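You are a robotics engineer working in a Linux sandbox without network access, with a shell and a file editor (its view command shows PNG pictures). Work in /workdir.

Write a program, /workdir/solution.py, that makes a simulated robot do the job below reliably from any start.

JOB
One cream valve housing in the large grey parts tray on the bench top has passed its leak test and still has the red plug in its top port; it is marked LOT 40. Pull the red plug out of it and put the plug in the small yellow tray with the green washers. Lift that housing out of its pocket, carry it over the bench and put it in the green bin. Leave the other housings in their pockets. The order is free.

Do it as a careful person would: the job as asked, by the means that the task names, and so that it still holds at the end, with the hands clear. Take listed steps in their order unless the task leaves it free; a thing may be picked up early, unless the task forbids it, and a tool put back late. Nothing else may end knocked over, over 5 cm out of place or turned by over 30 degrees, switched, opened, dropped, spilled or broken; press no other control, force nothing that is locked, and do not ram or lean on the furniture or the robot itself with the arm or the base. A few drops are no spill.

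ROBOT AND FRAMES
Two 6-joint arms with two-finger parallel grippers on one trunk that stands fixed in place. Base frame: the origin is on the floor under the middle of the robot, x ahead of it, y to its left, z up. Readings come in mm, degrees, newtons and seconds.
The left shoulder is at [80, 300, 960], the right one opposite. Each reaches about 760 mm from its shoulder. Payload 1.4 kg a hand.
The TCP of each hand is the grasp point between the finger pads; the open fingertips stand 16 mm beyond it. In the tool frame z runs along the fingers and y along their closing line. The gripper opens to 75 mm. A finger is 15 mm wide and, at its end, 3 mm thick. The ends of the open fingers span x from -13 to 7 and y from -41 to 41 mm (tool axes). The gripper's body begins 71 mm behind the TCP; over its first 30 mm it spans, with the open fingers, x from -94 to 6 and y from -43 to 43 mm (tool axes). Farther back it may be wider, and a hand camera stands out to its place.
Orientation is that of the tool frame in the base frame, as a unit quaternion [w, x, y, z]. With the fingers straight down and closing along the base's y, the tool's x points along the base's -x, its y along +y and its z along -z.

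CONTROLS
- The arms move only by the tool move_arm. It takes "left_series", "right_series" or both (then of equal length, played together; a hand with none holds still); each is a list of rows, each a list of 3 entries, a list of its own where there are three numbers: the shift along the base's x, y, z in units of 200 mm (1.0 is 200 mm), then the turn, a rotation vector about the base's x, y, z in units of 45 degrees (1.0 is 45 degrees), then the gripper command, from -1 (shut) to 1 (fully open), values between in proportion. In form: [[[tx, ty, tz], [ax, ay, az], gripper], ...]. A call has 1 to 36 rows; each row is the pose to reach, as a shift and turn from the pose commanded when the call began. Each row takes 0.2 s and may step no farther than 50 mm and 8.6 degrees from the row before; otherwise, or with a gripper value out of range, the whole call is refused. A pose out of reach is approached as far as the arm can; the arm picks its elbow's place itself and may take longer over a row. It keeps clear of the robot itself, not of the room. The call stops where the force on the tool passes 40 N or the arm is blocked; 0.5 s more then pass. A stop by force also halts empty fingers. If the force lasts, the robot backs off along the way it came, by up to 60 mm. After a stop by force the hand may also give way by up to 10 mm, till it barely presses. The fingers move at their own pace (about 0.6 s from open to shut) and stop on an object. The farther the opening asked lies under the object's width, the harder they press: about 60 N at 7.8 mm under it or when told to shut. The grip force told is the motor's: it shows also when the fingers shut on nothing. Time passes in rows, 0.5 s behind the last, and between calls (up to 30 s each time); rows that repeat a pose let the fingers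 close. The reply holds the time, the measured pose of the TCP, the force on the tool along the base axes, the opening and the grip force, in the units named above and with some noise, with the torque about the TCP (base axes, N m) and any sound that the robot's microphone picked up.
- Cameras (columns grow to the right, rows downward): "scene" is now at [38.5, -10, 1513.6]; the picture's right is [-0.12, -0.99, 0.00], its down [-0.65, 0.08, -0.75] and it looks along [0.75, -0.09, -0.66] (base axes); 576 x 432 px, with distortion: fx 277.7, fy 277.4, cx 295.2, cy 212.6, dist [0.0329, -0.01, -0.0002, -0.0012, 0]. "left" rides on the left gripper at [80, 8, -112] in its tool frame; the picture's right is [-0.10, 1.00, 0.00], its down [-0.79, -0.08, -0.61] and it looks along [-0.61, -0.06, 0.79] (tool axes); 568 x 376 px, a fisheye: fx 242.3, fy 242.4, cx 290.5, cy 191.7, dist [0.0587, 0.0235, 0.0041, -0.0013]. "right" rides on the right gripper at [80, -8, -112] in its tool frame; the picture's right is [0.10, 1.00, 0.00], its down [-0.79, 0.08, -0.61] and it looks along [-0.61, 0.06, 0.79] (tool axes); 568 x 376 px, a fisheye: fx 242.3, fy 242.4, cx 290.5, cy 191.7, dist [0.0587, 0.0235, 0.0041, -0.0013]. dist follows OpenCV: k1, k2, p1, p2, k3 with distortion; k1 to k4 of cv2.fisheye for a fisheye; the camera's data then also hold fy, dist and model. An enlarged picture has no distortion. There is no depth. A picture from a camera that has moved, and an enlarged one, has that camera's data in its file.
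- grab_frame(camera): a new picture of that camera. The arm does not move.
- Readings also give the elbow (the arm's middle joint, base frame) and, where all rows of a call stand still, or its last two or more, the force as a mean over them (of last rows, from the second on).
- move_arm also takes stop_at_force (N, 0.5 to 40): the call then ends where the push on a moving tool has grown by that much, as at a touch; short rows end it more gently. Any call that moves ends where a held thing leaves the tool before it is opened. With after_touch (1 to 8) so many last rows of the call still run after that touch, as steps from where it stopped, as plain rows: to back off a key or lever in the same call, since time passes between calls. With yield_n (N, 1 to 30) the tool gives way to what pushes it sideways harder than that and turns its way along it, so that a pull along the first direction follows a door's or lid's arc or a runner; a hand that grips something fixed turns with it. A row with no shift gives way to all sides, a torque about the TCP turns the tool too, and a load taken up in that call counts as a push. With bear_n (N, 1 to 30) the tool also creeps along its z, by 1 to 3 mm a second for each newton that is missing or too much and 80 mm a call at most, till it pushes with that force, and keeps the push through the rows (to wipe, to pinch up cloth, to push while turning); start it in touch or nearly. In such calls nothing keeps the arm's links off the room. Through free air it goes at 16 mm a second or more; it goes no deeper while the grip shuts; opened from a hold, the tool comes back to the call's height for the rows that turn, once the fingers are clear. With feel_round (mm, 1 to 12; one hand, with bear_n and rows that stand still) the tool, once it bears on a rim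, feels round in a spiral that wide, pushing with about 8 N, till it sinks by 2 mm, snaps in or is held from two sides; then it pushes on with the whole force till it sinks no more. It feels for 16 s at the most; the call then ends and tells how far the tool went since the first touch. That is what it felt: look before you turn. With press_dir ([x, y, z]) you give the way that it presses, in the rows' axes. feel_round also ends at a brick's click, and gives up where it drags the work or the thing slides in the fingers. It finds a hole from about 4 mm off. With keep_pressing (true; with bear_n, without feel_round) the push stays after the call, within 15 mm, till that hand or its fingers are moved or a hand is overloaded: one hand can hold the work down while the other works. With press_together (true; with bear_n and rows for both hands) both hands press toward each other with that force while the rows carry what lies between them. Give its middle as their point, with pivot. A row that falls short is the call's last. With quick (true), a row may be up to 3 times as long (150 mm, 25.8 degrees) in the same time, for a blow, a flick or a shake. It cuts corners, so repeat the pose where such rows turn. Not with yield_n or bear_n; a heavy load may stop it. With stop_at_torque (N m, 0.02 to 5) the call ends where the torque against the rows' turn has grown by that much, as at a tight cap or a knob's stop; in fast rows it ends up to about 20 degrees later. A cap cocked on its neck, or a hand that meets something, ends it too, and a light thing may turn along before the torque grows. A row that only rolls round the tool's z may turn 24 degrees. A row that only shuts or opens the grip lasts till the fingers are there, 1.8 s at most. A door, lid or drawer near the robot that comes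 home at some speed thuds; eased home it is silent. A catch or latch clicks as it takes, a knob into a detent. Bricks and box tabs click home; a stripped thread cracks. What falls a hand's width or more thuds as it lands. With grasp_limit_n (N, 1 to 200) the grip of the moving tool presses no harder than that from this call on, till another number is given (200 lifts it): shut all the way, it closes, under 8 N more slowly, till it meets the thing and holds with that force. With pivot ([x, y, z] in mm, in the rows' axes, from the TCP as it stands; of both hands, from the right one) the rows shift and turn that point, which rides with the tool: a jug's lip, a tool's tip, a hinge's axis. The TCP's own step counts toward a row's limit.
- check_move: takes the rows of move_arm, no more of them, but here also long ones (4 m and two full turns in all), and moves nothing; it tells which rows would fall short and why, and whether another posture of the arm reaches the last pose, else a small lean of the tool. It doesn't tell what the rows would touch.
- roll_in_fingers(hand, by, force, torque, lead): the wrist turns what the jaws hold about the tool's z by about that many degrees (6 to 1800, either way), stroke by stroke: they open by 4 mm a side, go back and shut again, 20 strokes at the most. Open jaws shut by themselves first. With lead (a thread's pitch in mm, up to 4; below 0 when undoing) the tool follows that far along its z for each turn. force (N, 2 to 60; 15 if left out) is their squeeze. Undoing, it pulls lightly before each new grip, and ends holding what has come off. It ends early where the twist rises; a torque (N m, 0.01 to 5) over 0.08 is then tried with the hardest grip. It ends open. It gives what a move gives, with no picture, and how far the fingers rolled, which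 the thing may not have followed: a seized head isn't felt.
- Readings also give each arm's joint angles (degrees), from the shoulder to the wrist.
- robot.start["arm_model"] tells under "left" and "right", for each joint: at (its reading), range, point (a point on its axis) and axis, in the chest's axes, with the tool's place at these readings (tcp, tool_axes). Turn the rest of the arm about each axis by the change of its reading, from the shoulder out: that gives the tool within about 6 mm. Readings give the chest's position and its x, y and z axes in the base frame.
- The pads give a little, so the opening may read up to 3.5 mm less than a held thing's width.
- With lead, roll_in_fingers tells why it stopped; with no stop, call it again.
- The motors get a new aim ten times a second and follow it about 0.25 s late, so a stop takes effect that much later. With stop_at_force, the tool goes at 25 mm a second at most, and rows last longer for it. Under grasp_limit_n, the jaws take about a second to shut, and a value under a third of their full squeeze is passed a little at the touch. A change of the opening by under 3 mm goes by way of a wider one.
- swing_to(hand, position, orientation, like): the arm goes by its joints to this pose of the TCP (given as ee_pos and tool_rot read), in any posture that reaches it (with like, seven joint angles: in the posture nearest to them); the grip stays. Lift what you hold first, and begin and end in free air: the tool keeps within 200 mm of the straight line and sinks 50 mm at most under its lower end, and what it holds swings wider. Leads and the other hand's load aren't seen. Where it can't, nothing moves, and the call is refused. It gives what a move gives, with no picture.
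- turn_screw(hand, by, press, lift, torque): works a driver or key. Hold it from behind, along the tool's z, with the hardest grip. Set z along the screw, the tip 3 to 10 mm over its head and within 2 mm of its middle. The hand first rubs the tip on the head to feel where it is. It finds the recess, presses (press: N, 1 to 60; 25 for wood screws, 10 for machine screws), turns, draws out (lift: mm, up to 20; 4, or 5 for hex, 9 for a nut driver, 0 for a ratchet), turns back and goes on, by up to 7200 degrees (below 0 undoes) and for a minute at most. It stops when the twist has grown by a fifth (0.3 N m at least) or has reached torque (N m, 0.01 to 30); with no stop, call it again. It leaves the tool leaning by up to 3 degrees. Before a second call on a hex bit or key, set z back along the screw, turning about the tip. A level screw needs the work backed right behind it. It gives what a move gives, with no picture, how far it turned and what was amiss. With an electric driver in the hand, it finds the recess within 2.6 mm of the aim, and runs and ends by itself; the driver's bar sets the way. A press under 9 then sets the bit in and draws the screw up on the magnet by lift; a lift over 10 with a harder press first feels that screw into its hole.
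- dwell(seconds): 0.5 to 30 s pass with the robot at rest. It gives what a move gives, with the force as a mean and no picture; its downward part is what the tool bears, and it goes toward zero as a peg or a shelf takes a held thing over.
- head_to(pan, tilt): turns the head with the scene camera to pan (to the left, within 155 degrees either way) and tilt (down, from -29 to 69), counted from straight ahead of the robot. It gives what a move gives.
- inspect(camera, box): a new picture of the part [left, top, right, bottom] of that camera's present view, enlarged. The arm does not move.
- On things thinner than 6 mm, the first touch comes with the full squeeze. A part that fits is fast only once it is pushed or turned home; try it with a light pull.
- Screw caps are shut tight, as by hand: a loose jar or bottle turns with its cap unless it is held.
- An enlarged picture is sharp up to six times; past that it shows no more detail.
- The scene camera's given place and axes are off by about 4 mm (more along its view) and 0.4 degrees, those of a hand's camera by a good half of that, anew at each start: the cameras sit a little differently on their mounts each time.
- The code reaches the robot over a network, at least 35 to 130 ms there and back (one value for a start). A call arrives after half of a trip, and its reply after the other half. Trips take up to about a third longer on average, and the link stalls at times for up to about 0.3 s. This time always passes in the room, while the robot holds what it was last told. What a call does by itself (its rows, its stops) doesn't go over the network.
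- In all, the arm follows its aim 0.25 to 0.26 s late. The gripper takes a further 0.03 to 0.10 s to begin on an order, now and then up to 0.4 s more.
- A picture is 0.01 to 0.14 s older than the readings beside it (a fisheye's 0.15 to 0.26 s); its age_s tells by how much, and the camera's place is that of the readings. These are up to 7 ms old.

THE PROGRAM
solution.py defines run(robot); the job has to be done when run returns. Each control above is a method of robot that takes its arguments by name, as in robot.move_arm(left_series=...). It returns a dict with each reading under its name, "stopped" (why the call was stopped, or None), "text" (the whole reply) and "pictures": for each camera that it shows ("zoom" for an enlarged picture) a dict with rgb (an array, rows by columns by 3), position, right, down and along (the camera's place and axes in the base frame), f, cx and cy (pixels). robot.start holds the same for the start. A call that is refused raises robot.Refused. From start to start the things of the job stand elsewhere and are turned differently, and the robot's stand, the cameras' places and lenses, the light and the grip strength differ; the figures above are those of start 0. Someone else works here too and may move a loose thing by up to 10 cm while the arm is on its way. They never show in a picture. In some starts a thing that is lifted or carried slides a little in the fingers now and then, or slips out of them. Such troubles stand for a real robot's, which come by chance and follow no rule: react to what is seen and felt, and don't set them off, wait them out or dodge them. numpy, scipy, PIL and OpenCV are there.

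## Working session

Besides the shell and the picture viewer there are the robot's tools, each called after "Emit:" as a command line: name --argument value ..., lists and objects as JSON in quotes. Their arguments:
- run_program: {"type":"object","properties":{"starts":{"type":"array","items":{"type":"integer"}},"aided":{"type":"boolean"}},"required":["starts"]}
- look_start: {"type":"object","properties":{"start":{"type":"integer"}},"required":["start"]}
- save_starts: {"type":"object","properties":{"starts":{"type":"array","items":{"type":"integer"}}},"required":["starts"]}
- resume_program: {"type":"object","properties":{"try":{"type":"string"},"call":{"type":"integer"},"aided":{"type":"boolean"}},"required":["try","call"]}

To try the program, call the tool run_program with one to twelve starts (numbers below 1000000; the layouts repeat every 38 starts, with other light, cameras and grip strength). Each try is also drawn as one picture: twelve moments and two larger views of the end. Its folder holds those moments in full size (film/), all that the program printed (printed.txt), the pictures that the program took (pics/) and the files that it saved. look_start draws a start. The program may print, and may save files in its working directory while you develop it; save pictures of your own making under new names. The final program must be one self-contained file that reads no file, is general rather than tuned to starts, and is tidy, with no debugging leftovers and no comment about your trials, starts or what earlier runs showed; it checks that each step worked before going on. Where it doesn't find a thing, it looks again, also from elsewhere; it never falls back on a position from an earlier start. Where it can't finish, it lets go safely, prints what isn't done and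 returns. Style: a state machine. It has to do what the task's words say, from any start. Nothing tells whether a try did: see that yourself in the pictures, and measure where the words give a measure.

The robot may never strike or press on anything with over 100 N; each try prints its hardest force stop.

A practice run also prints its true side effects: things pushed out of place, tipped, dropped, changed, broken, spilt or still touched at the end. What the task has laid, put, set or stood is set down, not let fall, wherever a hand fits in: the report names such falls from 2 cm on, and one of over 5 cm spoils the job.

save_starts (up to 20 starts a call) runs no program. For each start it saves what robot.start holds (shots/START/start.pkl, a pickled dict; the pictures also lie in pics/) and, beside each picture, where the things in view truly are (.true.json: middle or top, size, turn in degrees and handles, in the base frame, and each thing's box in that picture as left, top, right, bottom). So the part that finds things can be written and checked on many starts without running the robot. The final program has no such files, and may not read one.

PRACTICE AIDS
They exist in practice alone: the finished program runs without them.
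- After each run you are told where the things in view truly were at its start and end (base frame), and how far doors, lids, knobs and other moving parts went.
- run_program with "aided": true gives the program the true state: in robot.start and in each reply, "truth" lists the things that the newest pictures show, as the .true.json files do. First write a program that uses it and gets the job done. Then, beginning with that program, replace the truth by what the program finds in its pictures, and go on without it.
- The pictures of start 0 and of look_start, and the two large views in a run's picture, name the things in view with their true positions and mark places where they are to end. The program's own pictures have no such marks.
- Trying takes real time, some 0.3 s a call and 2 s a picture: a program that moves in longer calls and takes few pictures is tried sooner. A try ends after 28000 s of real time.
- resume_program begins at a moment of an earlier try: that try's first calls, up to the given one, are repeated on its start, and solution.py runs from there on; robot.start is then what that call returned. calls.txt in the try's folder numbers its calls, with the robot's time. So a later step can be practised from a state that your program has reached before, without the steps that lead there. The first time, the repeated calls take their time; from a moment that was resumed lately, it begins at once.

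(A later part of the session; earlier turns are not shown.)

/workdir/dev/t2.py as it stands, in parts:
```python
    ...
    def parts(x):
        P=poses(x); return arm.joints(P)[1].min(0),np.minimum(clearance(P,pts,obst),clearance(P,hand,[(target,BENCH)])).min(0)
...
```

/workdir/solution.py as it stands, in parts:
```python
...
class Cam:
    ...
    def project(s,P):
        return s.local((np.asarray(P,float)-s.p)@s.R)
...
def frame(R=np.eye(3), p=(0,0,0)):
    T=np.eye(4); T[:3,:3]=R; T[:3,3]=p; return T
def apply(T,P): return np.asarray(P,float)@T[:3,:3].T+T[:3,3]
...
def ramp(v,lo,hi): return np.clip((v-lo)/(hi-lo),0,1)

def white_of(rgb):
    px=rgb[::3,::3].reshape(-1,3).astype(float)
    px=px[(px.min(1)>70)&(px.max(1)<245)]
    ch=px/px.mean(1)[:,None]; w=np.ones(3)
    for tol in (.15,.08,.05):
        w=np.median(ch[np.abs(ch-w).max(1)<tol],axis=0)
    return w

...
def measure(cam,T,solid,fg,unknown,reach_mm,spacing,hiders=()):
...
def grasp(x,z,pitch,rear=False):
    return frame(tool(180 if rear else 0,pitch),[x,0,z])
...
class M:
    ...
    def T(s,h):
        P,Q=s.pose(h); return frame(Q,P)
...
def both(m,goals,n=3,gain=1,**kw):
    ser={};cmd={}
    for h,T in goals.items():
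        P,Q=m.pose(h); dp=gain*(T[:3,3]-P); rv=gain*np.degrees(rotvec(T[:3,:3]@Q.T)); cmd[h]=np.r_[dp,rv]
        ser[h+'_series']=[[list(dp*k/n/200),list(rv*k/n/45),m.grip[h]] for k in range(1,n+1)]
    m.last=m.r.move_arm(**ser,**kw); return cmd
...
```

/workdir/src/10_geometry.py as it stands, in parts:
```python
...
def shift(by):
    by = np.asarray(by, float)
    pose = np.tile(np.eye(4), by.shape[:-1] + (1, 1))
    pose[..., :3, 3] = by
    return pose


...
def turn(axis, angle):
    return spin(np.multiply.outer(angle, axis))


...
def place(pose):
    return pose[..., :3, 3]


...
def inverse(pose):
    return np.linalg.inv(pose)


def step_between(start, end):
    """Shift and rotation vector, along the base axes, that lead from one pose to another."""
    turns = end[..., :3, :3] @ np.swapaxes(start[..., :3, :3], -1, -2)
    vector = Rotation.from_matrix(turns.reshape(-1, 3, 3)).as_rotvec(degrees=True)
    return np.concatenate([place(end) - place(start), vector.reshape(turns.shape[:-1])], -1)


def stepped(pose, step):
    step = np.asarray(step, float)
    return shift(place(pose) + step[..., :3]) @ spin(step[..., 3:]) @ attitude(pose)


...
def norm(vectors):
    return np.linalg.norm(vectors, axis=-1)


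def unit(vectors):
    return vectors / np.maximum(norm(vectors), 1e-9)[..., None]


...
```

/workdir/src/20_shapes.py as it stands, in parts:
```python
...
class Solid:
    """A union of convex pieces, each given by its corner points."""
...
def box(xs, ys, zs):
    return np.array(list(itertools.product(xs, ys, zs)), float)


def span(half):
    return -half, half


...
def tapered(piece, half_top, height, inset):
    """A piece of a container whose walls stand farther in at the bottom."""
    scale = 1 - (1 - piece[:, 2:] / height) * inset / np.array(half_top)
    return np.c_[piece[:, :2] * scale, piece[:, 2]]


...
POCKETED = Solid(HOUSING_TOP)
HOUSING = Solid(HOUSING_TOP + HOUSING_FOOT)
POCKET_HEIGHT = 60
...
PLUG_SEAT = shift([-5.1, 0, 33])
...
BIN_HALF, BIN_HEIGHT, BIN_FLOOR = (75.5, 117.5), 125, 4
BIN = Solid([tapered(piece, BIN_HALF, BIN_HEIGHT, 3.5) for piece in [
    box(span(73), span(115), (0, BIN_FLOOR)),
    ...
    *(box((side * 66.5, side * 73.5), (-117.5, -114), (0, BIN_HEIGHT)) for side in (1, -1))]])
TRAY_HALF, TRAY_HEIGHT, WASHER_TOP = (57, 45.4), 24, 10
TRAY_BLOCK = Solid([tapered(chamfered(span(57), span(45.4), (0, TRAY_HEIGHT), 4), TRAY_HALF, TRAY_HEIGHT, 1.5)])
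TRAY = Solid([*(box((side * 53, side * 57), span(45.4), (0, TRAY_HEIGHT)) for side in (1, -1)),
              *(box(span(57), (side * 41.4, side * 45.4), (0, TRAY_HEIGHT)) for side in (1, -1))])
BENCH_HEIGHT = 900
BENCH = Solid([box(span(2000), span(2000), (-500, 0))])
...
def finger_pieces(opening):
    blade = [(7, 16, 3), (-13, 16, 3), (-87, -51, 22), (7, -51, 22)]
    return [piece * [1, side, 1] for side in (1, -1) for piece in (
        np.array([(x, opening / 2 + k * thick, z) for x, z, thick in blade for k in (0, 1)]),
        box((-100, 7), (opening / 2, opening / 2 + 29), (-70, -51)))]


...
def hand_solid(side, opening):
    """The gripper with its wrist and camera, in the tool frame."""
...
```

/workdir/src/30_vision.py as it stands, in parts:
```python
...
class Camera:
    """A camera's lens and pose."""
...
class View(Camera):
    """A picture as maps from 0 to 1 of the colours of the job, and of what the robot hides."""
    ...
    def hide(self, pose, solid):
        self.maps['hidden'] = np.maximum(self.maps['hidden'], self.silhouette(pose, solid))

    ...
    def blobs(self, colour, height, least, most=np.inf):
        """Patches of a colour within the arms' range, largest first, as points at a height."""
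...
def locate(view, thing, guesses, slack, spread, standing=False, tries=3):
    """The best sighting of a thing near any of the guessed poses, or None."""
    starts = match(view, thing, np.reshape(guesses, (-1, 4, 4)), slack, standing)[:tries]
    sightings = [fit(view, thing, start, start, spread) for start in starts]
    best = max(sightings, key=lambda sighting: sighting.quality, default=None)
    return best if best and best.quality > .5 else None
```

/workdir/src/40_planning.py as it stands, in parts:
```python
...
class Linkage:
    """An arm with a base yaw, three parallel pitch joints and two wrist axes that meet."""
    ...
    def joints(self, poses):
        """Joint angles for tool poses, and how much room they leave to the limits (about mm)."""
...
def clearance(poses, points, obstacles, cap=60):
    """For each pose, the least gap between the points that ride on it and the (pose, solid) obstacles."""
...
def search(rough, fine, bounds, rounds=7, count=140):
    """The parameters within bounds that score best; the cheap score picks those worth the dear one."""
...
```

View /workdir/pics/maps.png

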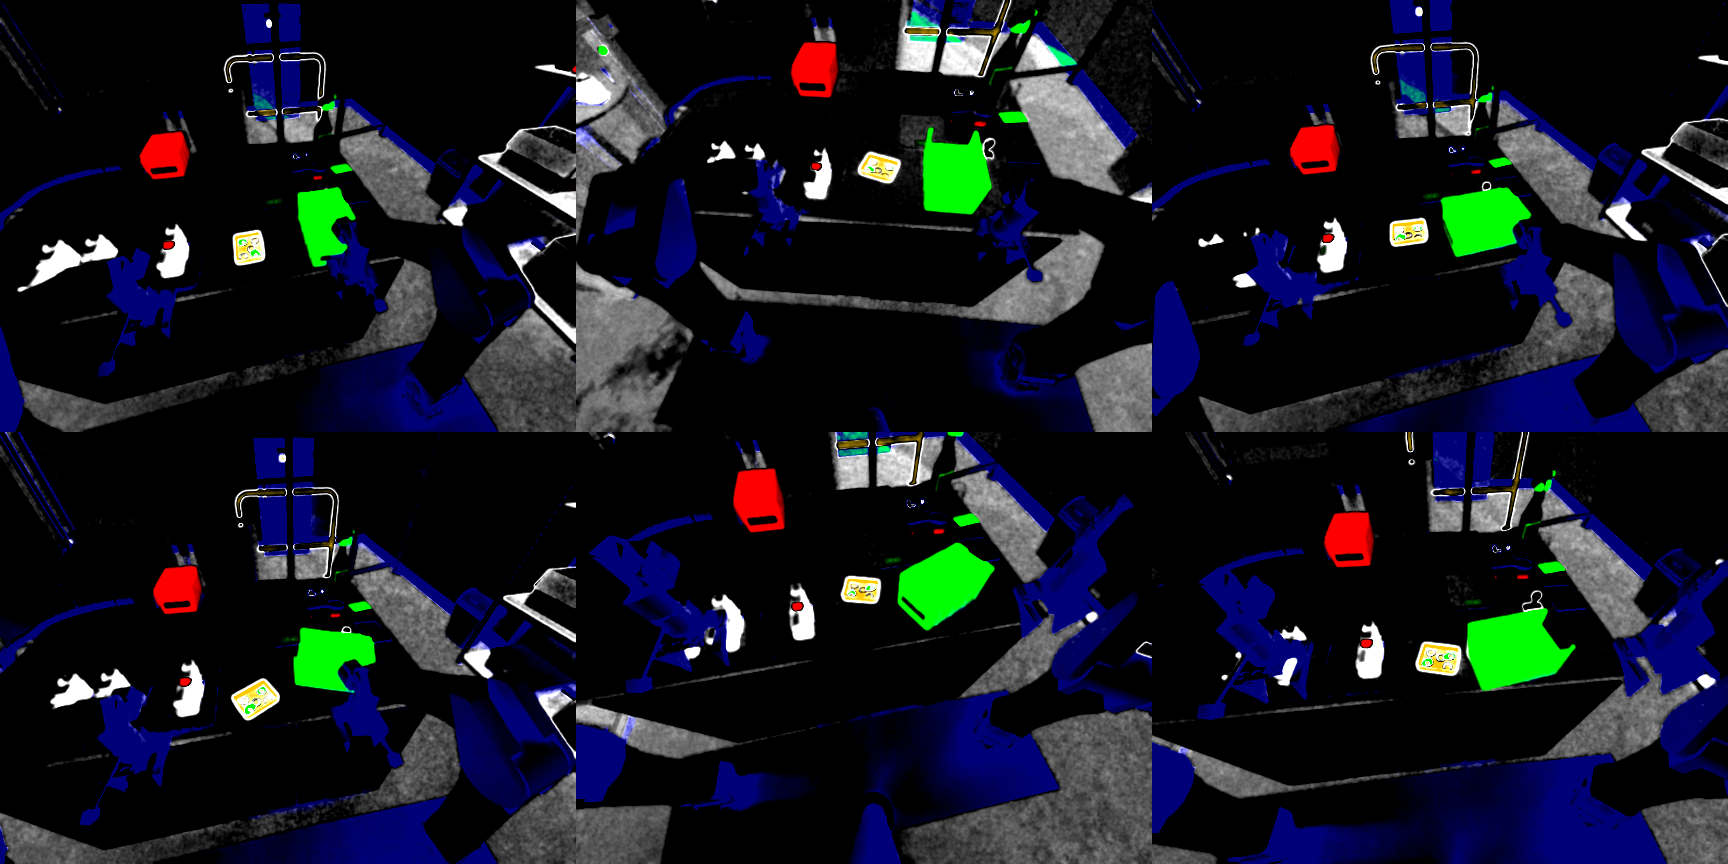

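```bash
cd /workdir && cat > src/50_rig.py <<'E'


# ------------------------------------------------------------------ the robot

OPEN = 75
TRUNK = (np.eye(4), Solid([box((-200, 130), span(200), (0, 1600))]))


class Setback(Exception):
    """A step did not work out, so the job has to be looked over."""


class Hand:
    """What is known of one arm: its readings, and the thing in its fingers."""

    def __init__(self, side, readings):
        self.side, self.readings = side, readings
        self.linkage = Linkage(readings['arm_model'][side], readings['chest position'])
        self.mount = inverse(self.pose) @ Camera(readings['pictures'][side]).pose
        self.opening = OPEN
        self.load, self.held = None, None

    @property
    def pose(self):
        pose = shift(self.readings[self.side + '_ee_pos'])
        pose[:3, :3] = Rotation.from_quat(np.roll(self.readings[self.side + '_tool_rot'], -1)).as_matrix()
        return pose

    @property
    def width(self):
        return self.readings[self.side + '_grip_width']

    def room(self, poses):
        return self.linkage.joints(poses)[1]

    def solid(self, opening=None):
        return hand_solid(self.side, 2 * round((self.width if opening is None else opening) / 2))

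    def skin(self, spacing):
        """Points on the hand and on its load, in the tool frame."""
        load = [apply(self.held, self.load.solid.skin(spacing))] if self.load else []
        return np.vstack([self.solid().skin(spacing), *load])

    def limbs(self):
        """The upper arm and the forearm, roughly, as an obstacle."""
        links = self.linkage.links(self.linkage.joints(self.pose)[0])
        shoulder, elbow, wrist = (apply(links[i], self.linkage.points[i]) for i in (1, 2, 3))
        cube = box(span(40), span(40), span(40))
        return np.eye(4), Solid([np.vstack([cube + elbow, cube + end]) for end in (shoulder, wrist)])

    def obstacles(self):
        load = [(self.pose @ self.held, self.load.solid)] if self.load else []
        return [(self.pose, self.solid()), self.limbs(), *load]


class Rig:
    """The robot's moves and looks."""

    def __init__(self, robot):
        self.robot, self.readings = robot, dict(robot.start)
        self.left, self.right = self.hands = Hand('left', self.readings), Hand('right', self.readings)
        self.cameras = {name: Camera(picture) for name, picture in robot.start['pictures'].items()}
        self.whites = {}

    def other(self, hand):
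        return self.right if hand is self.left else self.left

    def call(self, control, **arguments):
        """Call a control, take in its readings and notice a load that has gone."""
        try:
            reply = getattr(self.robot, control)(**arguments)
        except self.robot.Refused as refusal:
            raise Setback(f'{control} was refused: {refusal}')
        self.readings.update(reply)
        for hand in self.hands:
            if hand.load and hand.width < LEAST_WIDTH[hand.load.name]:
                name, hand.load = hand.load.name, None
                raise Setback(f'the {name} slipped out of the {hand.side} hand')
        return reply

    def drive(self, steps):
        """Play steps, counted from the present pose, on one hand or on both."""
        rows = {hand.side + '_series': [[(step[:3] / 200).tolist(), (step[3:] / 45).tolist(), 2 * hand.opening / OPEN - 1]
                                        for step in series] for hand, series in steps.items()}
        reply = self.call('move_arm', **rows)
        if reply['stopped']:
            raise Setback(f'a move was stopped: {reply["stopped"]}')
        return reply

    def follow(self, hand, path, pace):
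        """Move along finely spaced poses, by at most pace mm and 7 degrees a row."""
        steps = step_between(path[:-1], path[1:])
        way = np.r_[0, np.cumsum(np.maximum(norm(steps[:, :3]) / pace, norm(steps[:, 3:]) / 7))]
        count = int(way[-1]) + 1
        marks = np.interp(np.linspace(0, way[-1], count + 1)[1:], way, np.arange(len(way)))
        index = np.minimum(marks.astype(int), len(steps) - 1)
        rows = np.concatenate([path[:1], stepped(path[index], steps[index] * (marks - index)[:, None])])
        for first in range(0, count, 22):
            self.drive({hand: step_between(rows[first], rows[first + 1:first + 23])})

    def move(self, hand, goal, pace=20):
        if hand.room(goal) < -10:
            raise Setback(f'the {hand.side} hand cannot reach its goal')
        self.follow(hand, np.array([hand.pose, goal]), pace)

    def settle(self, hand, goal, tolerance, pace=15):
        """Move straight to a pose, and go on correcting, since friction holds the joints back."""
        for _ in range(9):
            error = step_between(hand.pose, goal)
            if norm(error[:3]) < tolerance and norm(error[3:]) < max(tolerance, 1.5):
                return
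            self.move(hand, goal, pace)
        if norm(place(hand.pose) - place(goal)) > tolerance + 6:
            raise Setback(f'the {hand.side} hand is held back')

    def travel(self, hand, goal, obstacles, front=None):
        """Move to a pose along a bow of the joints that clears the obstacles and keeps a load beyond x = front."""
        linkage, skin = hand.linkage, hand.skin(26)
        obstacles = [*obstacles, *self.other(hand).obstacles(), TRUNK]
        ends = np.array([hand.pose, goal])
        start, end = linkage.joints(ends)[0]
        shares = np.linspace(0, 1, 15)[1:-1, None]
        gaps = clearance(ends, skin, obstacles)
        wanted = np.minimum(45, np.minimum(gaps[0] + 80 * shares, gaps[1] + 80 * (1 - shares)))

        def route(bows, share):
            middle = np.clip((start + end) / 2 + bows, linkage.limits[:, 0] + 4, linkage.limits[:, 1] - 4)
            share = share[..., None]
            return linkage.pose((1 - share) ** 2 * start + 2 * share * (1 - share) * middle + share ** 2 * end)

        def spare(bows):
            poses = route(bows, shares)
            worst = np.minimum(clearance(poses, skin, obstacles, 45) - wanted, 0).min(0)
            if hand.load:
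                worst += np.minimum(place(poses)[..., 0] - min(front, *place(ends)[:, 0]), 0).min(0) / 4
            return worst - norm(bows) / 30

        bow = np.zeros(6)
        if spare(bow[None])[0] < -3:
            bow, score = search(lambda bows: -norm(bows), spare, [span(100)] * 6, rounds=5, count=48)
            if score < -35:
                raise Setback(f'there is no free way for the {hand.side} hand')
        self.follow(hand, route(bow, np.linspace(0, 1, 60)), 28 if hand.load else 42)

    def grip(self, hand, opening):
        hand.opening = opening
        self.drive({hand: np.zeros((2, 6))})

    def release(self, hand, opening):
        hand.load = None
        self.grip(hand, opening)

    def view(self, name, picture):
        if name not in self.whites:
            self.whites[name] = white_of(picture['rgb'])
        view = View(picture, self.whites[name])
        for hand in self.hands:
            if name == 'scene':
                for obstacle in hand.obstacles():
                    view.hide(*obstacle)
            elif name == hand.side:
                view.hide(hand.pose, Solid(finger_pieces(round(hand.width))))
        return view

    def look(self, name):
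        picture = self.call('grab_frame', camera=name)['pictures'][name]
        self.cameras[name] = Camera(picture)
        return self.view(name, picture)

    def zoom(self, name, points, margin):
        """A picture of these points with a margin round them: enlarged, unless they fill the view."""
        camera = self.cameras[name]
        if name != 'scene':
            self.call('dwell', seconds=.5)
            hand = self.left if name == 'left' else self.right
            camera.pose = hand.pose @ hand.mount
        pixels = camera.project(points)
        margin *= camera.focal[0] / norm(points.mean(0) - place(camera.pose))
        low = np.clip(pixels.min(0) - margin, 0, camera.size - 20).astype(int)
        high = np.clip(pixels.max(0) + margin, low + 20, camera.size).astype(int)
        if (high - low).max() > 340:
            return self.look(name)
        if name not in self.whites:
            self.look(name)
        return self.view(name, self.call('inspect', camera=name, box=[*low.tolist(), *high.tolist()])['pictures']['zoom'])
E
cat > src/60_job.py <<'E'


# ------------------------------------------------------------------ the job

Grasp = namedtuple('Grasp', 'pose opening widths')
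TUBE = Grasp(shift([-51, 0, 17]) @ aim(0, 65), OPEN, (30, 48))
TOWER = Grasp(shift([59, 0, 33]) @ aim(180, 30), 64, (22, 50))
TAB = Grasp(PLUG_SEAT @ shift([0, 2, -.5]) @ aim(90, 50) @ shift([-7, 0, -16]), 20, (1.5, 6))
LEAST_WIDTH = {'housing': 15, 'plug': 1.2}

Container = namedtuple('Container', 'thing height area walls floor entry leeway headings tilt')
TRAY_GOAL = Container(YELLOW_TRAY, 12, 1200, TRAY, WASHER_TOP - 2, 90, (14, 8), [span(180)], 80)
BIN_GOAL = Container(GREEN_BIN, 60, 8000, BIN_WALLS, BIN_FLOOR, 175, (30, 35), [(-135, -45), (45, 135)], 30)

PARKED = {'left': shift([290, 490, 1130]) @ aim(15, 50), 'right': shift([290, -490, 1130]) @ aim(-15, 50)}
GAZES = [(0, 48), (25, 45), (-25, 45), (0, 62), (0, 34)]
LEVEL = (20, 20, 2, .4, .4, 10)
HEADINGS = turn(Z, np.arange(0, 360, 15))


def back(distance):
    """A pose this far back along the fingers."""
    return shift(np.multiply.outer(distance, -Z))


class Job:
    """The state machine: each state does one step and names the next."""

    def __init__(self, robot):
        self.rig = Rig(robot)
        self.left, self.right = self.rig.hands
        self.poses, self.neighbours = {}, []
        self.front = None

    # ---- finding things

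    def obstacles(self, *without):
        solids = {'bin': BIN_BLOCK, 'tray': TRAY_BLOCK, 'housing': HOUSING}
        things = [(pose, solids[name]) for name, pose in self.poses.items() if name in solids and name not in without]
        return [(shift(Z * BENCH_HEIGHT), BENCH), *self.neighbours, *things]

    def scan(self, spot):
        """Look over the bench, with the hands parked and from other angles if need be, till spot finds something."""
        for gaze in [None, *GAZES]:
            if gaze:
                self.park(self.rig.hands)
                self.rig.call('head_to', pan=gaze[0], tilt=gaze[1])
            found = spot(self.rig.look('scene'))
            if found is not None:
                return found
        return None

    def spot_container(self, view, container):
        thing = container.thing
        for blob in view.blobs(thing.parts[0].colour, BENCH_HEIGHT + container.height, container.area)[:3]:
            guesses = shift(blob.mean(0) - Z * container.height) @ HEADINGS
            close = self.rig.zoom('scene', apply(guesses, thing.solid.corners).reshape(-1, 3), 10)
            sighting = locate(close, thing, guesses, 60, LEVEL, standing=True, tries=4)
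            if sighting:
                return sighting.pose

    def find_container(self, container):
        name = container.thing.name
        pose = self.scan(lambda view: self.spot_container(view, container))
        if pose is None:
            raise Setback(f'the {name} is nowhere to be seen')
        self.poses[name] = pose

    def spot_pocketed(self, view):
        height = BENCH_HEIGHT + POCKET_HEIGHT + PLUG_SEAT[2, 3]
        for blob in sorted(view.blobs('red', height, 120, 1500), key=lambda blob: norm(blob.mean(0)))[:4]:
            guesses = shift(blob.mean(0)) @ HEADINGS @ inverse(PLUG_SEAT)
            close = self.rig.zoom('scene', apply(guesses, POCKETED.corners).reshape(-1, 3), 5)
            sighting = locate(close, POCKETED_HOUSING, guesses, 20, LEVEL, standing=True)
            if sighting:
                return sighting.pose

    def map_neighbours(self, pocket):
        """Take the other cream things in line with the pocket, and the tray under them all, as obstacles."""
        view = self.rig.look('scene')
        self.neighbours, row = [], [0]
        for blob in view.blobs('cream', place(pocket)[2], 1500):
            blob = apply(inverse(pocket), blob)
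            if abs(blob[:, 0].mean()) < 80 and abs(blob[:, 1].mean()) > 60 and blob[:, 1].mean() > -100:
                sides = np.percentile(blob[:, 1], [3, 97])
                self.neighbours.append((pocket, Solid([box(span(76), sides, span(POCKET_HEIGHT - 8))])))
                row += list(sides)
        tray = box((-116, 214), (min(row) - 78, max(row) + 78), (-POCKET_HEIGHT, 22 - POCKET_HEIGHT))
        self.neighbours.append((pocket, Solid([tray])))

    def sight(self, hand, thing, guesses, slack, spread):
        """Where a hand's camera sees a thing, in the frame of that arm's readings."""
        guesses = np.reshape(guesses, (-1, 4, 4))
        for more in (1, 2):
            view = self.rig.zoom(hand.side, apply(guesses, thing.solid.corners).reshape(-1, 3), more * slack / 2)
            sighting = locate(view, thing, guesses, more * slack, spread)
            if sighting:
                return sighting.pose
        raise Setback(f'the {hand.side} camera does not find the {thing.name}')

    def check_hold(self, hand):
        """Measure how the load sits in the fingers, in case it has slid."""
        swings = turn(Y, np.array([0, -12, 12, -25, 25, -40, 40]))
        pose = self.sight(hand, hand.load, hand.pose @ swings @ hand.held, 12, (6, 6, 6, 5, 5, 5))
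        hand.held = inverse(hand.pose) @ pose

    # ---- moving

    def travel(self, hand, goal, *without):
        self.rig.travel(hand, goal, self.obstacles(*without), self.front)

    def park(self, hands):
        for hand in hands:
            if not hand.load and norm(place(hand.pose) - place(PARKED[hand.side])) > 40:
                self.travel(hand, PARKED[hand.side])

    def close_in(self, hand, thing, pose, grasp, stations, spread):
        """Steer a hand by its camera, from station to station, onto a grasp and shut it there."""
        hand.opening = grasp.opening
        self.travel(hand, pose @ stations[0])
        for index, station in enumerate(stations):
            for _ in range(3):
                self.rig.settle(hand, pose @ station, 3 if index else 8)
                seen = self.sight(hand, thing, pose, 15 if index else 45, spread)
                error, pose = norm(place(seen @ grasp.pose) - place(pose @ grasp.pose)), seen
                if error < (6 if index else 15):
                    break
        self.rig.settle(hand, pose @ grasp.pose, 1.2, pace=10)
        self.rig.grip(hand, 0)
        if not grasp.widths[0] < hand.width < grasp.widths[1]:
            self.rig.grip(hand, grasp.opening)
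            self.rig.move(hand, pose @ stations[0])
            raise Setback(f'the {hand.side} hand missed its hold on the {thing.name}')
        return pose

    def plan_meeting(self, holder, stations, strains, drop):
        """A pose for the held housing that both arms reach, also when strained, and that is clear all round."""
        helper, grip = self.rig.other(holder), inverse(holder.held)
        obstacles, avoided = self.obstacles(), place(self.poses['tray'])[:2]
        holder_skin, helper_skin = apply(grip, holder.skin(26)), helper.solid(40).skin(26)

        def poses(x):
            return shift(x[:, :3]) @ turn(Z, x[:, 3]) @ turn(Y, x[:, 4]) @ turn(X, x[:, 5])

        def room(x):
            pose = poses(x)
            return np.min([holder.room(pose @ strain @ grip) for strain in strains]
                          + [helper.room(pose @ station) for station in stations], axis=0)

        def cost(x):
            return (x[:, 2] - BENCH_HEIGHT) / 40 + 6 * ramp(norm(x[:, :2] - avoided), 160, 80)

        def score(x):
            pose = poses(x)
            gaps = [clearance(pose @ shift(-Z * drop), holder_skin, obstacles),
                    *(clearance(pose @ station, helper_skin, obstacles) for station in stations[:2])]
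            return np.minimum(np.min([room(x), *gaps], axis=0), 50) - cost(x)

        bounds = [(self.front + 30, self.front + 130), (-60, 220), (BENCH_HEIGHT + 90, BENCH_HEIGHT + 280),
                  (-130, 0), span(45), (-30, 75)]
        best, quality = search(lambda x: np.minimum(room(x), 50) - cost(x), score, bounds, count=100)
        if quality < 5:
            raise Setback('there is no place where the hands can meet')
        return poses(best[None])[0]

    def plan_descent(self, hand, container, target):
        """Hand poses, in the container's frame, from above it down to where the load touches its floor."""
        grip, corners = inverse(hand.held), hand.load.solid.corners
        name = container.thing.name
        obstacles = [(target, container.walls), *self.obstacles(name)[1:]]
        skin, bare = hand.skin(16), hand.solid().skin(26)

        def paths(x, shares):
            lie = turn(Z, x[:, 2]) @ turn(Y, x[:, 3]) @ turn(X, x[:, 4])
            height = container.floor - apply(lie, corners)[..., 2].min(-1)
            low = target @ shift(np.c_[x[:, :2], height]) @ lie @ grip
            across = np.cross(unit((place(low) - hand.linkage.points[0]) * (X + Y)), Z)
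            rise = np.c_[x[:, 5:7], np.full(len(x), container.entry), across * x[:, 7:]]
            return stepped(low, np.multiply.outer(shares, rise))

        def cost(x):
            return abs(x[:, 3:5]).sum(1) / 16 + norm(x[:, :2]) / 25 + norm(x[:, 5:]) / 80

        def rough(x):
            return np.minimum(hand.room(paths(x, [1, 0])).min(0), 30) - cost(x)

        def fine(x):
            poses = paths(x, [1, .75, .5, .25, 0])
            gaps = np.minimum(clearance(poses, skin, obstacles, 30), clearance(poses, bare, [(target, BENCH)], 30))
            return np.minimum(hand.room(poses), gaps).min(0) - cost(x)

        plans = [search(rough, fine, [*map(span, container.leeway), headings, span(container.tilt),
                                      span(container.tilt), span(70), span(70), (-10, 40)], rounds=9, count=100)
                 for headings in container.headings]
        best, quality = max(plans, key=lambda plan: plan[1])
        if quality < -8:
            raise Setback(f'the {hand.side} hand cannot get into the {name}')
        return inverse(target) @ paths(best[None], [1, .65, .3, 0])[:, 0]

    def set_down(self, hand, container):
        """Carry the load to a container, lower it by the hand's camera, let go and come back out."""
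        thing = container.thing
        self.find_container(container)
        target = self.poses[thing.name]
        self.travel(hand, target @ self.plan_descent(hand, container, target)[0])
        self.check_hold(hand)
        target = self.sight(hand, thing, [target, target @ turn(Z, 180)], 50, (25, 25, 25, 5, 5, 10))
        path = self.plan_descent(hand, container, target)
        for station in path[:-1]:
            self.rig.settle(hand, target @ station, 3)
            target = self.sight(hand, thing, target, 15, (8, 8, 8, 2, 2, 3))
        self.rig.settle(hand, target @ path[-1], 2.5, pace=10)
        self.rig.release(hand, min(hand.width + 14, OPEN))
        for station in path[-2::-1]:
            self.rig.move(hand, target @ station)

    # ---- the states

    def begin(self):
        for hand in self.rig.hands:
            rise = max(BENCH_HEIGHT + 130 - place(hand.pose)[2], 0)
            self.rig.move(hand, shift(Z * rise) @ hand.pose, pace=40)
        self.park(self.rig.hands)
        self.rig.call('head_to', pan=GAZES[0][0], tilt=GAZES[0][1])
        return 'survey'

    def survey(self):
        pocket = self.scan(self.spot_pocketed)
        if pocket is None:
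            raise Setback('no housing with a red plug is to be seen')
        self.poses['housing'], self.front = pocket, place(pocket)[0] - 80
        self.map_neighbours(pocket)
        for container in (TRAY_GOAL, BIN_GOAL):
            self.find_container(container)
        return 'lift_housing'

    def lift_housing(self):
        hand = self.left
        pose = self.close_in(hand, POCKETED_HOUSING, self.poses['housing'], TUBE,
                             TUBE.pose @ back([110, 45]), (15, 15, 15, 5, 1, 5))
        hand.load, hand.held = PLUGGED_HOUSING, inverse(hand.pose) @ pose
        del self.poses['housing']
        self.rig.move(hand, shift(Z * 80) @ hand.pose, pace=12)
        self.check_hold(hand)
        return 'pull_plug'

    def pull_plug(self):
        holder, puller = self.left, self.right
        stations = shift(np.outer([20, 10, 6], Z)) @ TAB.pose @ back([75, 30, 12])
        meeting = self.plan_meeting(holder, [stations[0], TAB.pose, shift(Z * 80) @ TAB.pose],
                                    [np.eye(4), shift(-Z * 80)], 60)
        self.travel(holder, meeting @ inverse(holder.held))
        self.rig.settle(holder, meeting @ inverse(holder.held), 8)
        pose = self.close_in(puller, PLUGGED_HOUSING, holder.pose @ holder.held, TAB, stations, (15, 15, 15, 6, 6, 6))
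        puller.load, puller.held = RED_PLUG, inverse(puller.pose) @ pose @ PLUG_SEAT

        axis, starts = pose[:3, 2], {hand: hand.pose for hand in self.rig.hands}
        goals = {holder: shift(-9 * axis) @ holder.pose, puller: shift(11 * axis) @ puller.pose}
        for _ in range(22):
            self.rig.drive({hand: np.outer([.5, 1], step_between(hand.pose, goals[hand])) for hand in goals})
            if (place(puller.pose - starts[puller]) - place(holder.pose - starts[holder])) @ axis > 18:
                break
        else:
            raise Setback('the plug does not come out')
        holder.load = OPEN_HOUSING
        self.rig.move(puller, shift(25 * axis) @ puller.pose @ back(50))
        self.check_hold(puller)
        return 'stow_plug'

    def stow_plug(self):
        self.travel(self.left, shift([self.front + 50, place(self.neighbours[-1][0])[1] + 60, BENCH_HEIGHT + 150])
                    @ turn(Z, -15) @ inverse(self.left.held))
        self.set_down(self.right, TRAY_GOAL)
        return 'hand_over'

    def hand_over(self):
        giver, taker = self.left, self.right
        self.check_hold(giver)
        stations = TOWER.pose @ back([95, 45])
        grip = inverse(giver.held)
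        meeting = self.plan_meeting(giver, [stations[0], TOWER.pose], [np.eye(4), grip @ back(70) @ giver.held], 15)
        self.park([taker])
        self.travel(giver, meeting @ grip)
        self.rig.settle(giver, meeting @ grip, 8)
        pose = self.close_in(taker, OPEN_HOUSING, giver.pose @ giver.held, TOWER, stations, (15, 15, 15, 6, 4, 6))
        taker.load, taker.held = OPEN_HOUSING, inverse(taker.pose) @ pose
        self.rig.release(giver, OPEN)
        self.rig.move(giver, giver.pose @ back(75))
        self.park([giver])
        self.check_hold(taker)
        return 'stow_housing'

    def stow_housing(self):
        self.set_down(self.right, BIN_GOAL)
        self.park(self.rig.hands)
        return None

    def run(self):
        state = 'begin'
        while state:
            state = getattr(self, state)()


def run(robot):
    Job(robot).run()
E
python3 - <<'E'
s=open('/workdir/src/20_shapes.py').read()
a=s.index("BIN = Solid("); b=s.index("TRAY_HALF,")
s=s[:a]+'''BIN_SIDES = [box((side * 72.5, side * 75.5), span(115), (0, BIN_HEIGHT)) for side in (1, -1)]
BIN_BACK = box(span(73), (114.5, 117.5), (0, BIN_HEIGHT))
BIN_LEDGE = box(span(70), (104, 115), (108, 116))
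BIN, BIN_WALLS, BIN_BLOCK = (Solid([tapered(piece, BIN_HALF, BIN_HEIGHT, 3.5) for piece in pieces]) for pieces in (
    [*BIN_SIDES, BIN_BACK, box(span(73), span(115), (0, BIN_FLOOR)), box(span(73), (-117.5, -114.5), (0, 70)),
     *(box((side * 66.5, side * 73.5), (-117.5, -114), (0, BIN_HEIGHT)) for side in (1, -1))],
    [*BIN_SIDES, *(piece * [1, end, 1] for piece in (BIN_BACK, BIN_LEDGE) for end in (1, -1))],
    [box(*map(span, BIN_HALF), (0, BIN_HEIGHT))]))
'''+s[b:]
open('/workdir/src/20_shapes.py','w').write(s)
E
cat > dev/trace.py <<'E'


# ---- DEV TRACE (not part of the final program)
import pickle as _pk, time as _tm
np.set_printoptions(precision=1, suppress=True, linewidth=200)
_LOG = open('trace.txt', 'w')
_S = {'t': 0, 'n': 0, 'job': None, 'looks': []}
def _say(*a):
    print(f"{_S['n']:3d} {_S['t']:6.1f}", *a, file=_LOG, flush=True)
def _p(T):
    R = Rotation.from_matrix(T[:3, :3]).as_euler('ZYX', degrees=True)
    return f'{place(T).round().astype(int).tolist()}{R.round().astype(int).tolist()}'.replace(' ', '')
def _wrap(cls, name, after=None, before=None):
    f = getattr(cls, name) if isinstance(cls, type) else cls[name]
    def g(*a, **k):
        if before: before(*a, **k)
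        t = _tm.process_time()
        try: r = f(*a, **k)
        except Setback as e:
            if not hasattr(e, 'said'): e.said = 1; _say('SETBACK in', name, e)
            raise
        _S['dt'] = _tm.process_time() - t
        if after: after(r, *a, **k)
        return r
    if isinstance(cls, type): setattr(cls, name, g)
    else: cls[name] = g
def _pre(self, control, **k): _S['n'] += 1
def _call(r, self, control, **k):
    _S['t'] = self.readings['time']
    ex = [l for l in r['text'].split('\n') if l and not l.startswith(('time', 'left_', 'right_', 'chest', 'head', 'left joints', 'right joints'))]
    if ex and control not in ('grab_frame', 'inspect'): _say('   TEXT', ex)
    if 'truth' in r and control in ('grab_frame', 'inspect'): _S['truth'] = r['truth']
_wrap(Rig, 'call', _call, _pre)
def _view(v, self, name, picture): v.rgb, v.picture, v.n, v.name = picture['rgb'], picture, _S['n'], name
_wrap(Rig, 'view', _view)
_fit = fit
def fit(*a):
    s = _fit(*a); _S.setdefault('fits', []).append(s); return s
def _locate(r, view, thing, guesses, *a, **k):
    fits = _S.pop('fits', []); b = max(fits, key=lambda s: s.quality) if fits else None
    g = np.reshape(guesses, (-1, 4, 4))[0]
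    names = {'housing': 'valve housing', 'plug': 'red port plug', 'tray': 'yellow small parts tray', 'bin': 'green parts bin'}
    tr = [x for x in _S.get('truth', []) if x['name'] == names[thing.name] and b and norm(np.array(x['centre']) - place(b.pose)) < 110]
    _say('  see', view.name, thing.name, 'OK' if r else 'FAIL', b and _p(b.pose), [round(s.quality, 2) for s in fits], 'd', b and step_between(g, b.pose).round().astype(int).tolist(), *[(x['centre'], x['yaw'], x['tilt']) for x in tr[:1]])
    if b:
        im = view.rgb.copy()
        for part in thing.parts:
            P, N, d, w, vis = measure(view, thing, part, b.pose, 2)
            for u, ww, vv in zip(view.project(apply(b.pose, P)), w, vis):
                cv2.circle(im, tuple(int(q) for q in np.clip(np.round(u), -999, 9999)), 1, (255, 0, 255) if ww > .3 else (0, 255, 255) if not vv else (0, 0, 255), -1)
        cv2.putText(im, f'{view.n} {thing.name} {b.quality:.2f}', (5, 20), 0, .7, (255, 255, 0), 2)
        cv2.imwrite(f'fit_{view.n:03d}.jpg', im[:, :, ::-1])
_wrap(globals(), 'locate', _locate)
_wrap(globals(), 'search', lambda r, *a, **k: _say('  search', r[0].round().astype(int).tolist(), round(r[1], 1), f"{_S['dt']:.1f}s"))
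_wrap(Rig, 'grip', lambda r, self, hand, o: _say('  grip', hand.side, round(o), hand.width, _p(hand.pose)))
_wrap(Rig, 'travel', lambda r, self, hand, goal, *a: _say('  travel', hand.side, _p(goal), step_between(goal, hand.pose).round().astype(int).tolist()))
def _settle(r, self, hand, goal, tol, **k):
    if tol < 3: _say('  settle', hand.side, step_between(goal, hand.pose), 'room', round(float(hand.room(goal))))
_wrap(Rig, 'settle', _settle)
_wrap(Job, 'check_hold', lambda r, self, hand: _say('  held', hand.side, _p(inverse(hand.held)), hand.width))
for _n in [n for n in vars(Job) if list(vars(Job)).index(n) >= list(vars(Job)).index('begin') and callable(getattr(Job, n)) and n != 'run']:
    _wrap(Job, _n, before=lambda self, *a, _n=_n: _say('STATE', _n))
E
cat > mk.sh <<'E'
#!/bin/bash
cd /workdir; cat src/*.py > solution.py; [ "$1" = final ] || cat dev/trace.py $1 >> solution.py; python3 -m py_compile solution.py; rm -rf __pycache__
E
chmod +x mk.sh; ./mk.sh
```

```text
(no output)
```

Emit:
run_program --starts '[0]' --aided true

```text
start 0: the program ran to its end; ended at 140 s after 133 calls; force stops 0; side effects: none; picture: runs/014_start0/film.png
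truly, at the start (base frame, mm): valve housing middle [526.0, 163.0, 960.0], turned 0.0 degrees; red port plug middle [521.0, 163.0, 993.0], turned 0.0 degrees; yellow small parts tray middle [555.0, -14.0, 912.0], turned -42.0 degrees; green parts bin middle [535.0, -275.0, 962.0], turned 8.0 degrees; valve housing middle [526.0, 373.0, 960.0], turned 0.0 degrees; parts tray middle [575.0, 320.0, 911.0], turned 90.0 degrees; valve housing middle [526.0, 478.0, 960.0], turned 0.0 degrees; top spares drawer middle [567.0, -363.0, 762.0], slid to 0.0 (shut 0.0, open 400.0); fibre sealing washer middle [561.0, -51.0, 905.0], turned -42.0 degrees; top tool drawer middle [567.0, 82.0, 762.0], slid to 0.0 (shut 0.0, open 400.0); fibre sealing washer middle [516.0, -6.0, 905.0], turned -42.0 degrees; fibre sealing washer middle [520.0, -7.0, 908.0], turned -42.0 degrees; fibre sealing washer middle [547.0, 22.0, 905.0], turned -42.0 degrees; fibre sealing washer middle [547.0, -17.0, 905.0], turned -42.0 degrees; second spares drawer middle [561.0, -363.0, 589.0], slid to 0.0 (shut 0.0, open 400.0); fibre sealing washer middle [589.0, -22.0, 908.0], turned -42.0 degrees
truly, at the end (base frame, mm): valve housing middle [549.0, -258.0, 956.0], turned 94.0 degrees; red port plug middle [557.0, -11.0, 920.0], turned -82.0 degrees; yellow small parts tray middle [555.0, -14.0, 912.0], turned -42.0 degrees; green parts bin middle [535.0, -275.0, 962.0], turned 8.0 degrees; valve housing middle [526.0, 478.0, 960.0], turned 0.0 degrees; valve housing middle [526.0, 373.0, 960.0], turned 0.0 degrees; parts tray middle [575.0, 320.0, 911.0], turned 90.0 degrees
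truly, parts that move: top spares drawer slides from 0 (shut) to 400 (open) mm: 0 at the start, 0 to 0 on the way, 0 at the end; top tool drawer slides from 0 (shut) to 400 (open) mm: 0 at the start, 0 to 0 on the way, 0 at the end; second spares drawer slides from 0 (shut) to 400 (open) mm: 0 at the start, 0 to 0 on the way, 0 at the end; second tool drawer slides from 0 (shut) to 400 (open) mm: 0 at the start, 0 to 0 on the way, 0 at the end; parts scale tare button slides from 0 (shut) to 2 (open) mm: -0 at the start, -0 to -0 on the way, -0 at the end
```

```bash
cd /workdir && cut -c1-200 runs/014_start0/trace.txt
```

```text
  0    0.0 STATE begin
  3    5.4   travel left [290,490,1130][-165,50,-180] [3, 2, 4, 0, 0, 0]
  4    7.5   travel right [290,-490,1130][165,50,180] [-2, 0, -3, 0, 1, 0]
  5    8.7 STATE survey
  7    8.7   see scene housing OK [532,158,962][-1,0,0] [np.float64(0.93), np.float64(0.69), np.float64(0.92)] d [0, 0, 2, 0, 0, -1] ([526.0, 163.0, 960.0], 0.0, 0)
 10    8.7   see scene tray OK [561,-20,901][137,0,0] [np.float64(1.0), np.float64(1.0), np.float64(1.0), np.float64(1.0)] d [-7, -2, 1, 0, 0, 137] ([555.0, -14.0, 912.0], -42.0, 0)
 12    8.7   see scene bin OK [539,-282,902][8,0,0] [np.float64(0.94), np.float64(0.94), np.float64(0.87), np.float64(0.87)] d [-9, 2, 2, 0, 0, 8] ([535.0, -275.0, 962.0], 8.0, 0)
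 12    8.7 STATE lift_housing
 13   12.1   travel left [382,160,1025][179,65,180] [1, -3, -2, 1, 0, 0]
 16   13.1   see left housing OK [524,162,968][-2,0,5] [np.float64(0.73)] d [-8, 3, 6, 5, 0, -2] ([526.0, 163.0, 960.0], 0.0, 0)
 20   16.4   see left housing OK [520,162,966][-2,1,7] [np.float64(0.53)] d [-5, 1, -2, 2, 0, 1] ([526.0, 163.0, 960.0], 0.0, 0)
 23   19.6   settle left [ 0.7 -0.6  0.3  0.1  0.2  0.1] room 121
 24   21.0   grip left 0 37.6 [470,161,984][164,63,164]
 27   23.9   see left housing OK [521,159,1038][-4,-8,7] [np.float64(0.58), np.float64(0.57), np.float64(0.22)] d [3, -4, 11, -2, -12, -2] ([523.0, 162.0, 1020.0], 1.0, 4)
 27   23.9   held left [-50,2,17][178,53,177] 37.6
 27   23.9 STATE pull_plug
 27   23.9   search [529, 150, 1068, -37, 9, 49] 45.8 0.1s
 28   26.4   travel left [484,169,1089][101,24,124] [-1, 1, 6, -2, 1, -1]
 28   26.4   search [7, -6, 9, -2, -3, -6] -0.5 0.2s
 29   30.5   travel right [448,49,1109][105,79,54] [1, -1, 9, 0, -1, 0]
 33   32.2   see right housing OK [518,165,1087][-26,14,46] [np.float64(0.84)] d [-9, 15, 13, 2, 5, 12] ([532.0, 160.0, 1060.0], -28.0, 45)
 36   34.4   see right housing OK [518,160,1084][-26,14,46] [np.float64(0.9)] d [0, -5, -3, 1, -1, 0] ([532.0, 160.0, 1060.0], -28.0, 45)
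 39   37.0   see right housing OK [517,161,1083][-26,14,47] [np.float64(0.77)] d [-1, 0, -1, 1, 0, 0] ([532.0, 160.0, 1060.0], -28.0, 45)
 42   39.1   see right housing OK [517,160,1082][-26,14,47] [np.float64(0.74)] d [0, 0, 0, 0, 0, 0] ([532.0, 160.0, 1060.0], -28.0, 45)
 45   41.7   settle right [ 0.5  0.5  0.9 -0.1  0.  -0.3] room 116
 46   42.8   grip right 0 3.0 [504,124,1111][127,74,64]
 53   49.8    TEXT ['heard: pop']
 56   52.2   see right plug OK [465,69,1155][-21,11,29] [np.float64(0.96), np.float64(0.97), np.float64(0.95)] d [0, 0, -2, -21, 6, 5] ([480.0, 75.0, 1138.0], -24.0, 49)
 56   52.2   held right [1,-9,13][-96,72,176] 3.0
 56   52.2 STATE stow_plug
 56   52.2   search [-24, -13, -30, -7, -11, -10] -1.5 0.2s
 57   56.2   travel left [454,233,1067][163,53,177] [-2, 3, 2, 1, 1, 1]
 59   56.2   see scene tray OK [562,-20,900][137,0,0] [np.float64(1.0), np.float64(1.0), np.float64(1.0), np.float64(1.0)] d [-7, -19, 0, 0, 0, 137] ([555.0, -14.0, 912.0], -42.0, 0)
 59   56.2   search [-3, -2, 148, 1, -21, -3, 10, 24] 21.4 0.3s
 60   59.2   travel right [558,-13,1029][171,72,155] [-3, -3, 8, 1, -1, 0]
 62   60.2   see right plug OK [565,-11,1024][-73,6,3] [np.float64(0.87), np.float64(0.87), np.float64(0.86)] d [1, 0, -1, 0, 0, 0] ([571.0, -17.0, 1008.0], -76.0, 22)
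 62   60.2   held right [1,-10,14][-96,72,175] 3.0
 64   61.4   see right tray OK [553,2,917][135,-1,-2] [np.float64(1.0), np.float64(1.0)] d [-8, 22, 16, 3, -1, -3] ([555.0, -14.0, 912.0], -42.0, 0)
 64   61.4   search [-1, 1, 142, 0, -22, 19, -16, 30] 22.1 0.3s
 68   64.6   see right tray OK [552,3,918][135,-1,-3] [np.float64(0.67)] d [-1, 1, 1, 0, 0, 0] ([555.0, -14.0, 912.0], -42.0, 0)
 71   66.9   see right tray OK [554,1,915][137,-2,-4] [np.float64(0.96)] d [2, -2, -2, 1, 0, 2] ([555.0, -14.0, 912.0], -42.0, 0)
 74   69.2   see right tray OK [555,-3,914][138,-2,-4] [np.float64(1.0)] d [1, -3, -2, 1, 0, 1] ([555.0, -14.0, 912.0], -42.0, 0)
 75   70.4   settle right [-0.2  0.7 -0.1  0.2 -0.4 -0.1] room 86
 76   71.6   grip right 17 16.8 [550,-7,953][-179,52,172]
 79   74.6 STATE hand_over
 81   75.7   see left housing OK [497,224,1050][-13,2,1] [np.float64(0.71), np.float64(0.72), np.float64(0.52)] d [-3, 1, 1, 0, 1, 1] ([499.0, 225.0, 1034.0], -11.0, 14)
 81   75.7   held left [-47,2,15][177,54,177] 36.8
 81   75.7   search [497, 158, 1027, -51, 0, 66] 46.8 0.1s
 81   75.7   search [21, -20, -18, -12, 6, -10] -1.3 0.2s
 82   80.2   travel right [290,-490,1130][165,50,180] [3, -4, 8, 0, -2, 0]
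 83   83.0   travel left [457,187,1035][77,17,104] [4, -1, -11, 0, 3, -1]
 84   83.9   search [3, -8, -3, 0, -8, -6] -0.5 0.1s
 85   88.8   travel right [481,9,1076][-24,11,-111] [-6, 4, 6, 0, 0, -1]
 88   90.6   see right housing OK [500,164,1041][-48,0,62] [np.float64(0.63)] d [3, 6, 12, -2, 4, 4] ([511.0, 165.0, 1017.0], -42.0, 61)
 91   92.7   see right housing OK [502,165,1039][-46,1,64] [np.float64(0.68)] d [1, 1, -2, 2, -1, 2] ([511.0, 165.0, 1017.0], -42.0, 61)
 96   96.7   see right housing OK [500,167,1037][-46,0,62] [np.float64(0.62)] d [-2, 2, -2, -2, 1, 0] ([511.0, 165.0, 1017.0], -42.0, 61)
 98   99.0   settle right [ 0.2  0.4 -0.2 -0.  -0.3  0.1] room 58
 99  100.2   grip right 0 31.0 [520,105,1051][-19,14,-115]
100  101.3   grip left 75 74.8 [459,186,1040][76,17,103]
102  106.1   travel left [290,490,1130][-165,50,-180] [-1, 1, -9, 0, 1, 0]
104  107.1   see right housing OK [497,162,1027][-43,3,60] [np.float64(0.71), np.float64(0.46), np.float64(0.71)] d [-1, -4, 1, 1, 1, 3] ([508.0, 164.0, 1007.0], -42.0, 59)
104  107.1   held right [55,0,33][0,26,180] 31.0
104  107.1 STATE stow_housing
106  107.1   see scene bin OK [541,-284,900][7,0,0] [np.float64(0.6), np.float64(0.09), np.float64(0.36), np.float64(0.03)] d [-102, 78, 0, 0, 0, 7] ([535.0, -275.0, 962.0], 8.0, 0)
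106  107.1   search [2, 11, -100, -18, 17, -64, -40, 29] 16.9 0.3s
106  107.1   search [2, 0, 96, -17, -15, -28, -9, 32] 18.5 0.2s
106  107.1   search [-5, -6, -10, -12, 1, -2] -0.6 0.2s
108  115.3   travel right [496,-252,1185][92,7,133] [2, 6, -6, -1, 3, 1]
110  116.3   see right housing OK [539,-285,1142][110,-11,-43] [np.float64(0.87), np.float64(0.88), np.float64(0.88)] d [2, -2, -3, -1, 0, -1] ([539.0, -281.0, 1128.0], 110.0, 39)
110  116.3   held right [56,0,37][0,25,179] 31.0
112  117.5   see right bin OK [550,-268,913][7,-3,2] [np.float64(0.82), np.float64(0.92)] d [9, 16, 13, 2, -2, 1] ([535.0, -275.0, 962.0], 8.0, 0)
112  117.5   search [5, 2, -97, -15, 17, -50, -11, 34] 17.6 0.3s
112  117.5   search [4, 0, 89, -15, -16, -44, -21, 30] 19.0 0.3s
116  121.0   see right bin OK [550,-266,914][8,-3,2] [np.float64(0.93)] d [1, 1, 2, 0, 0, 0] ([535.0, -275.0, 962.0], 8.0, 0)
122  126.1   see right bin OK [545,-267,910][7,-1,3] [np.float64(0.86)] d [-5, -1, -4, 0, 2, -1] ([535.0, -275.0, 962.0], 8.0, 0)
126  129.5   see right bin OK [542,-270,908][7,-2,2] [np.float64(0.97)] d [-3, -3, -3, 0, 0, 0] ([535.0, -275.0, 962.0], 8.0, 0)
128  132.2   settle right [ 0.5  0.6  0.5  0.  -0.2 -0.1] room 31
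129  133.4   grip right 45 45.3 [531,-230,1023][89,6,162]
133  140.2   travel right [290,-490,1130][165,50,180] [0, 2, 6, 1, 0, 1]
```

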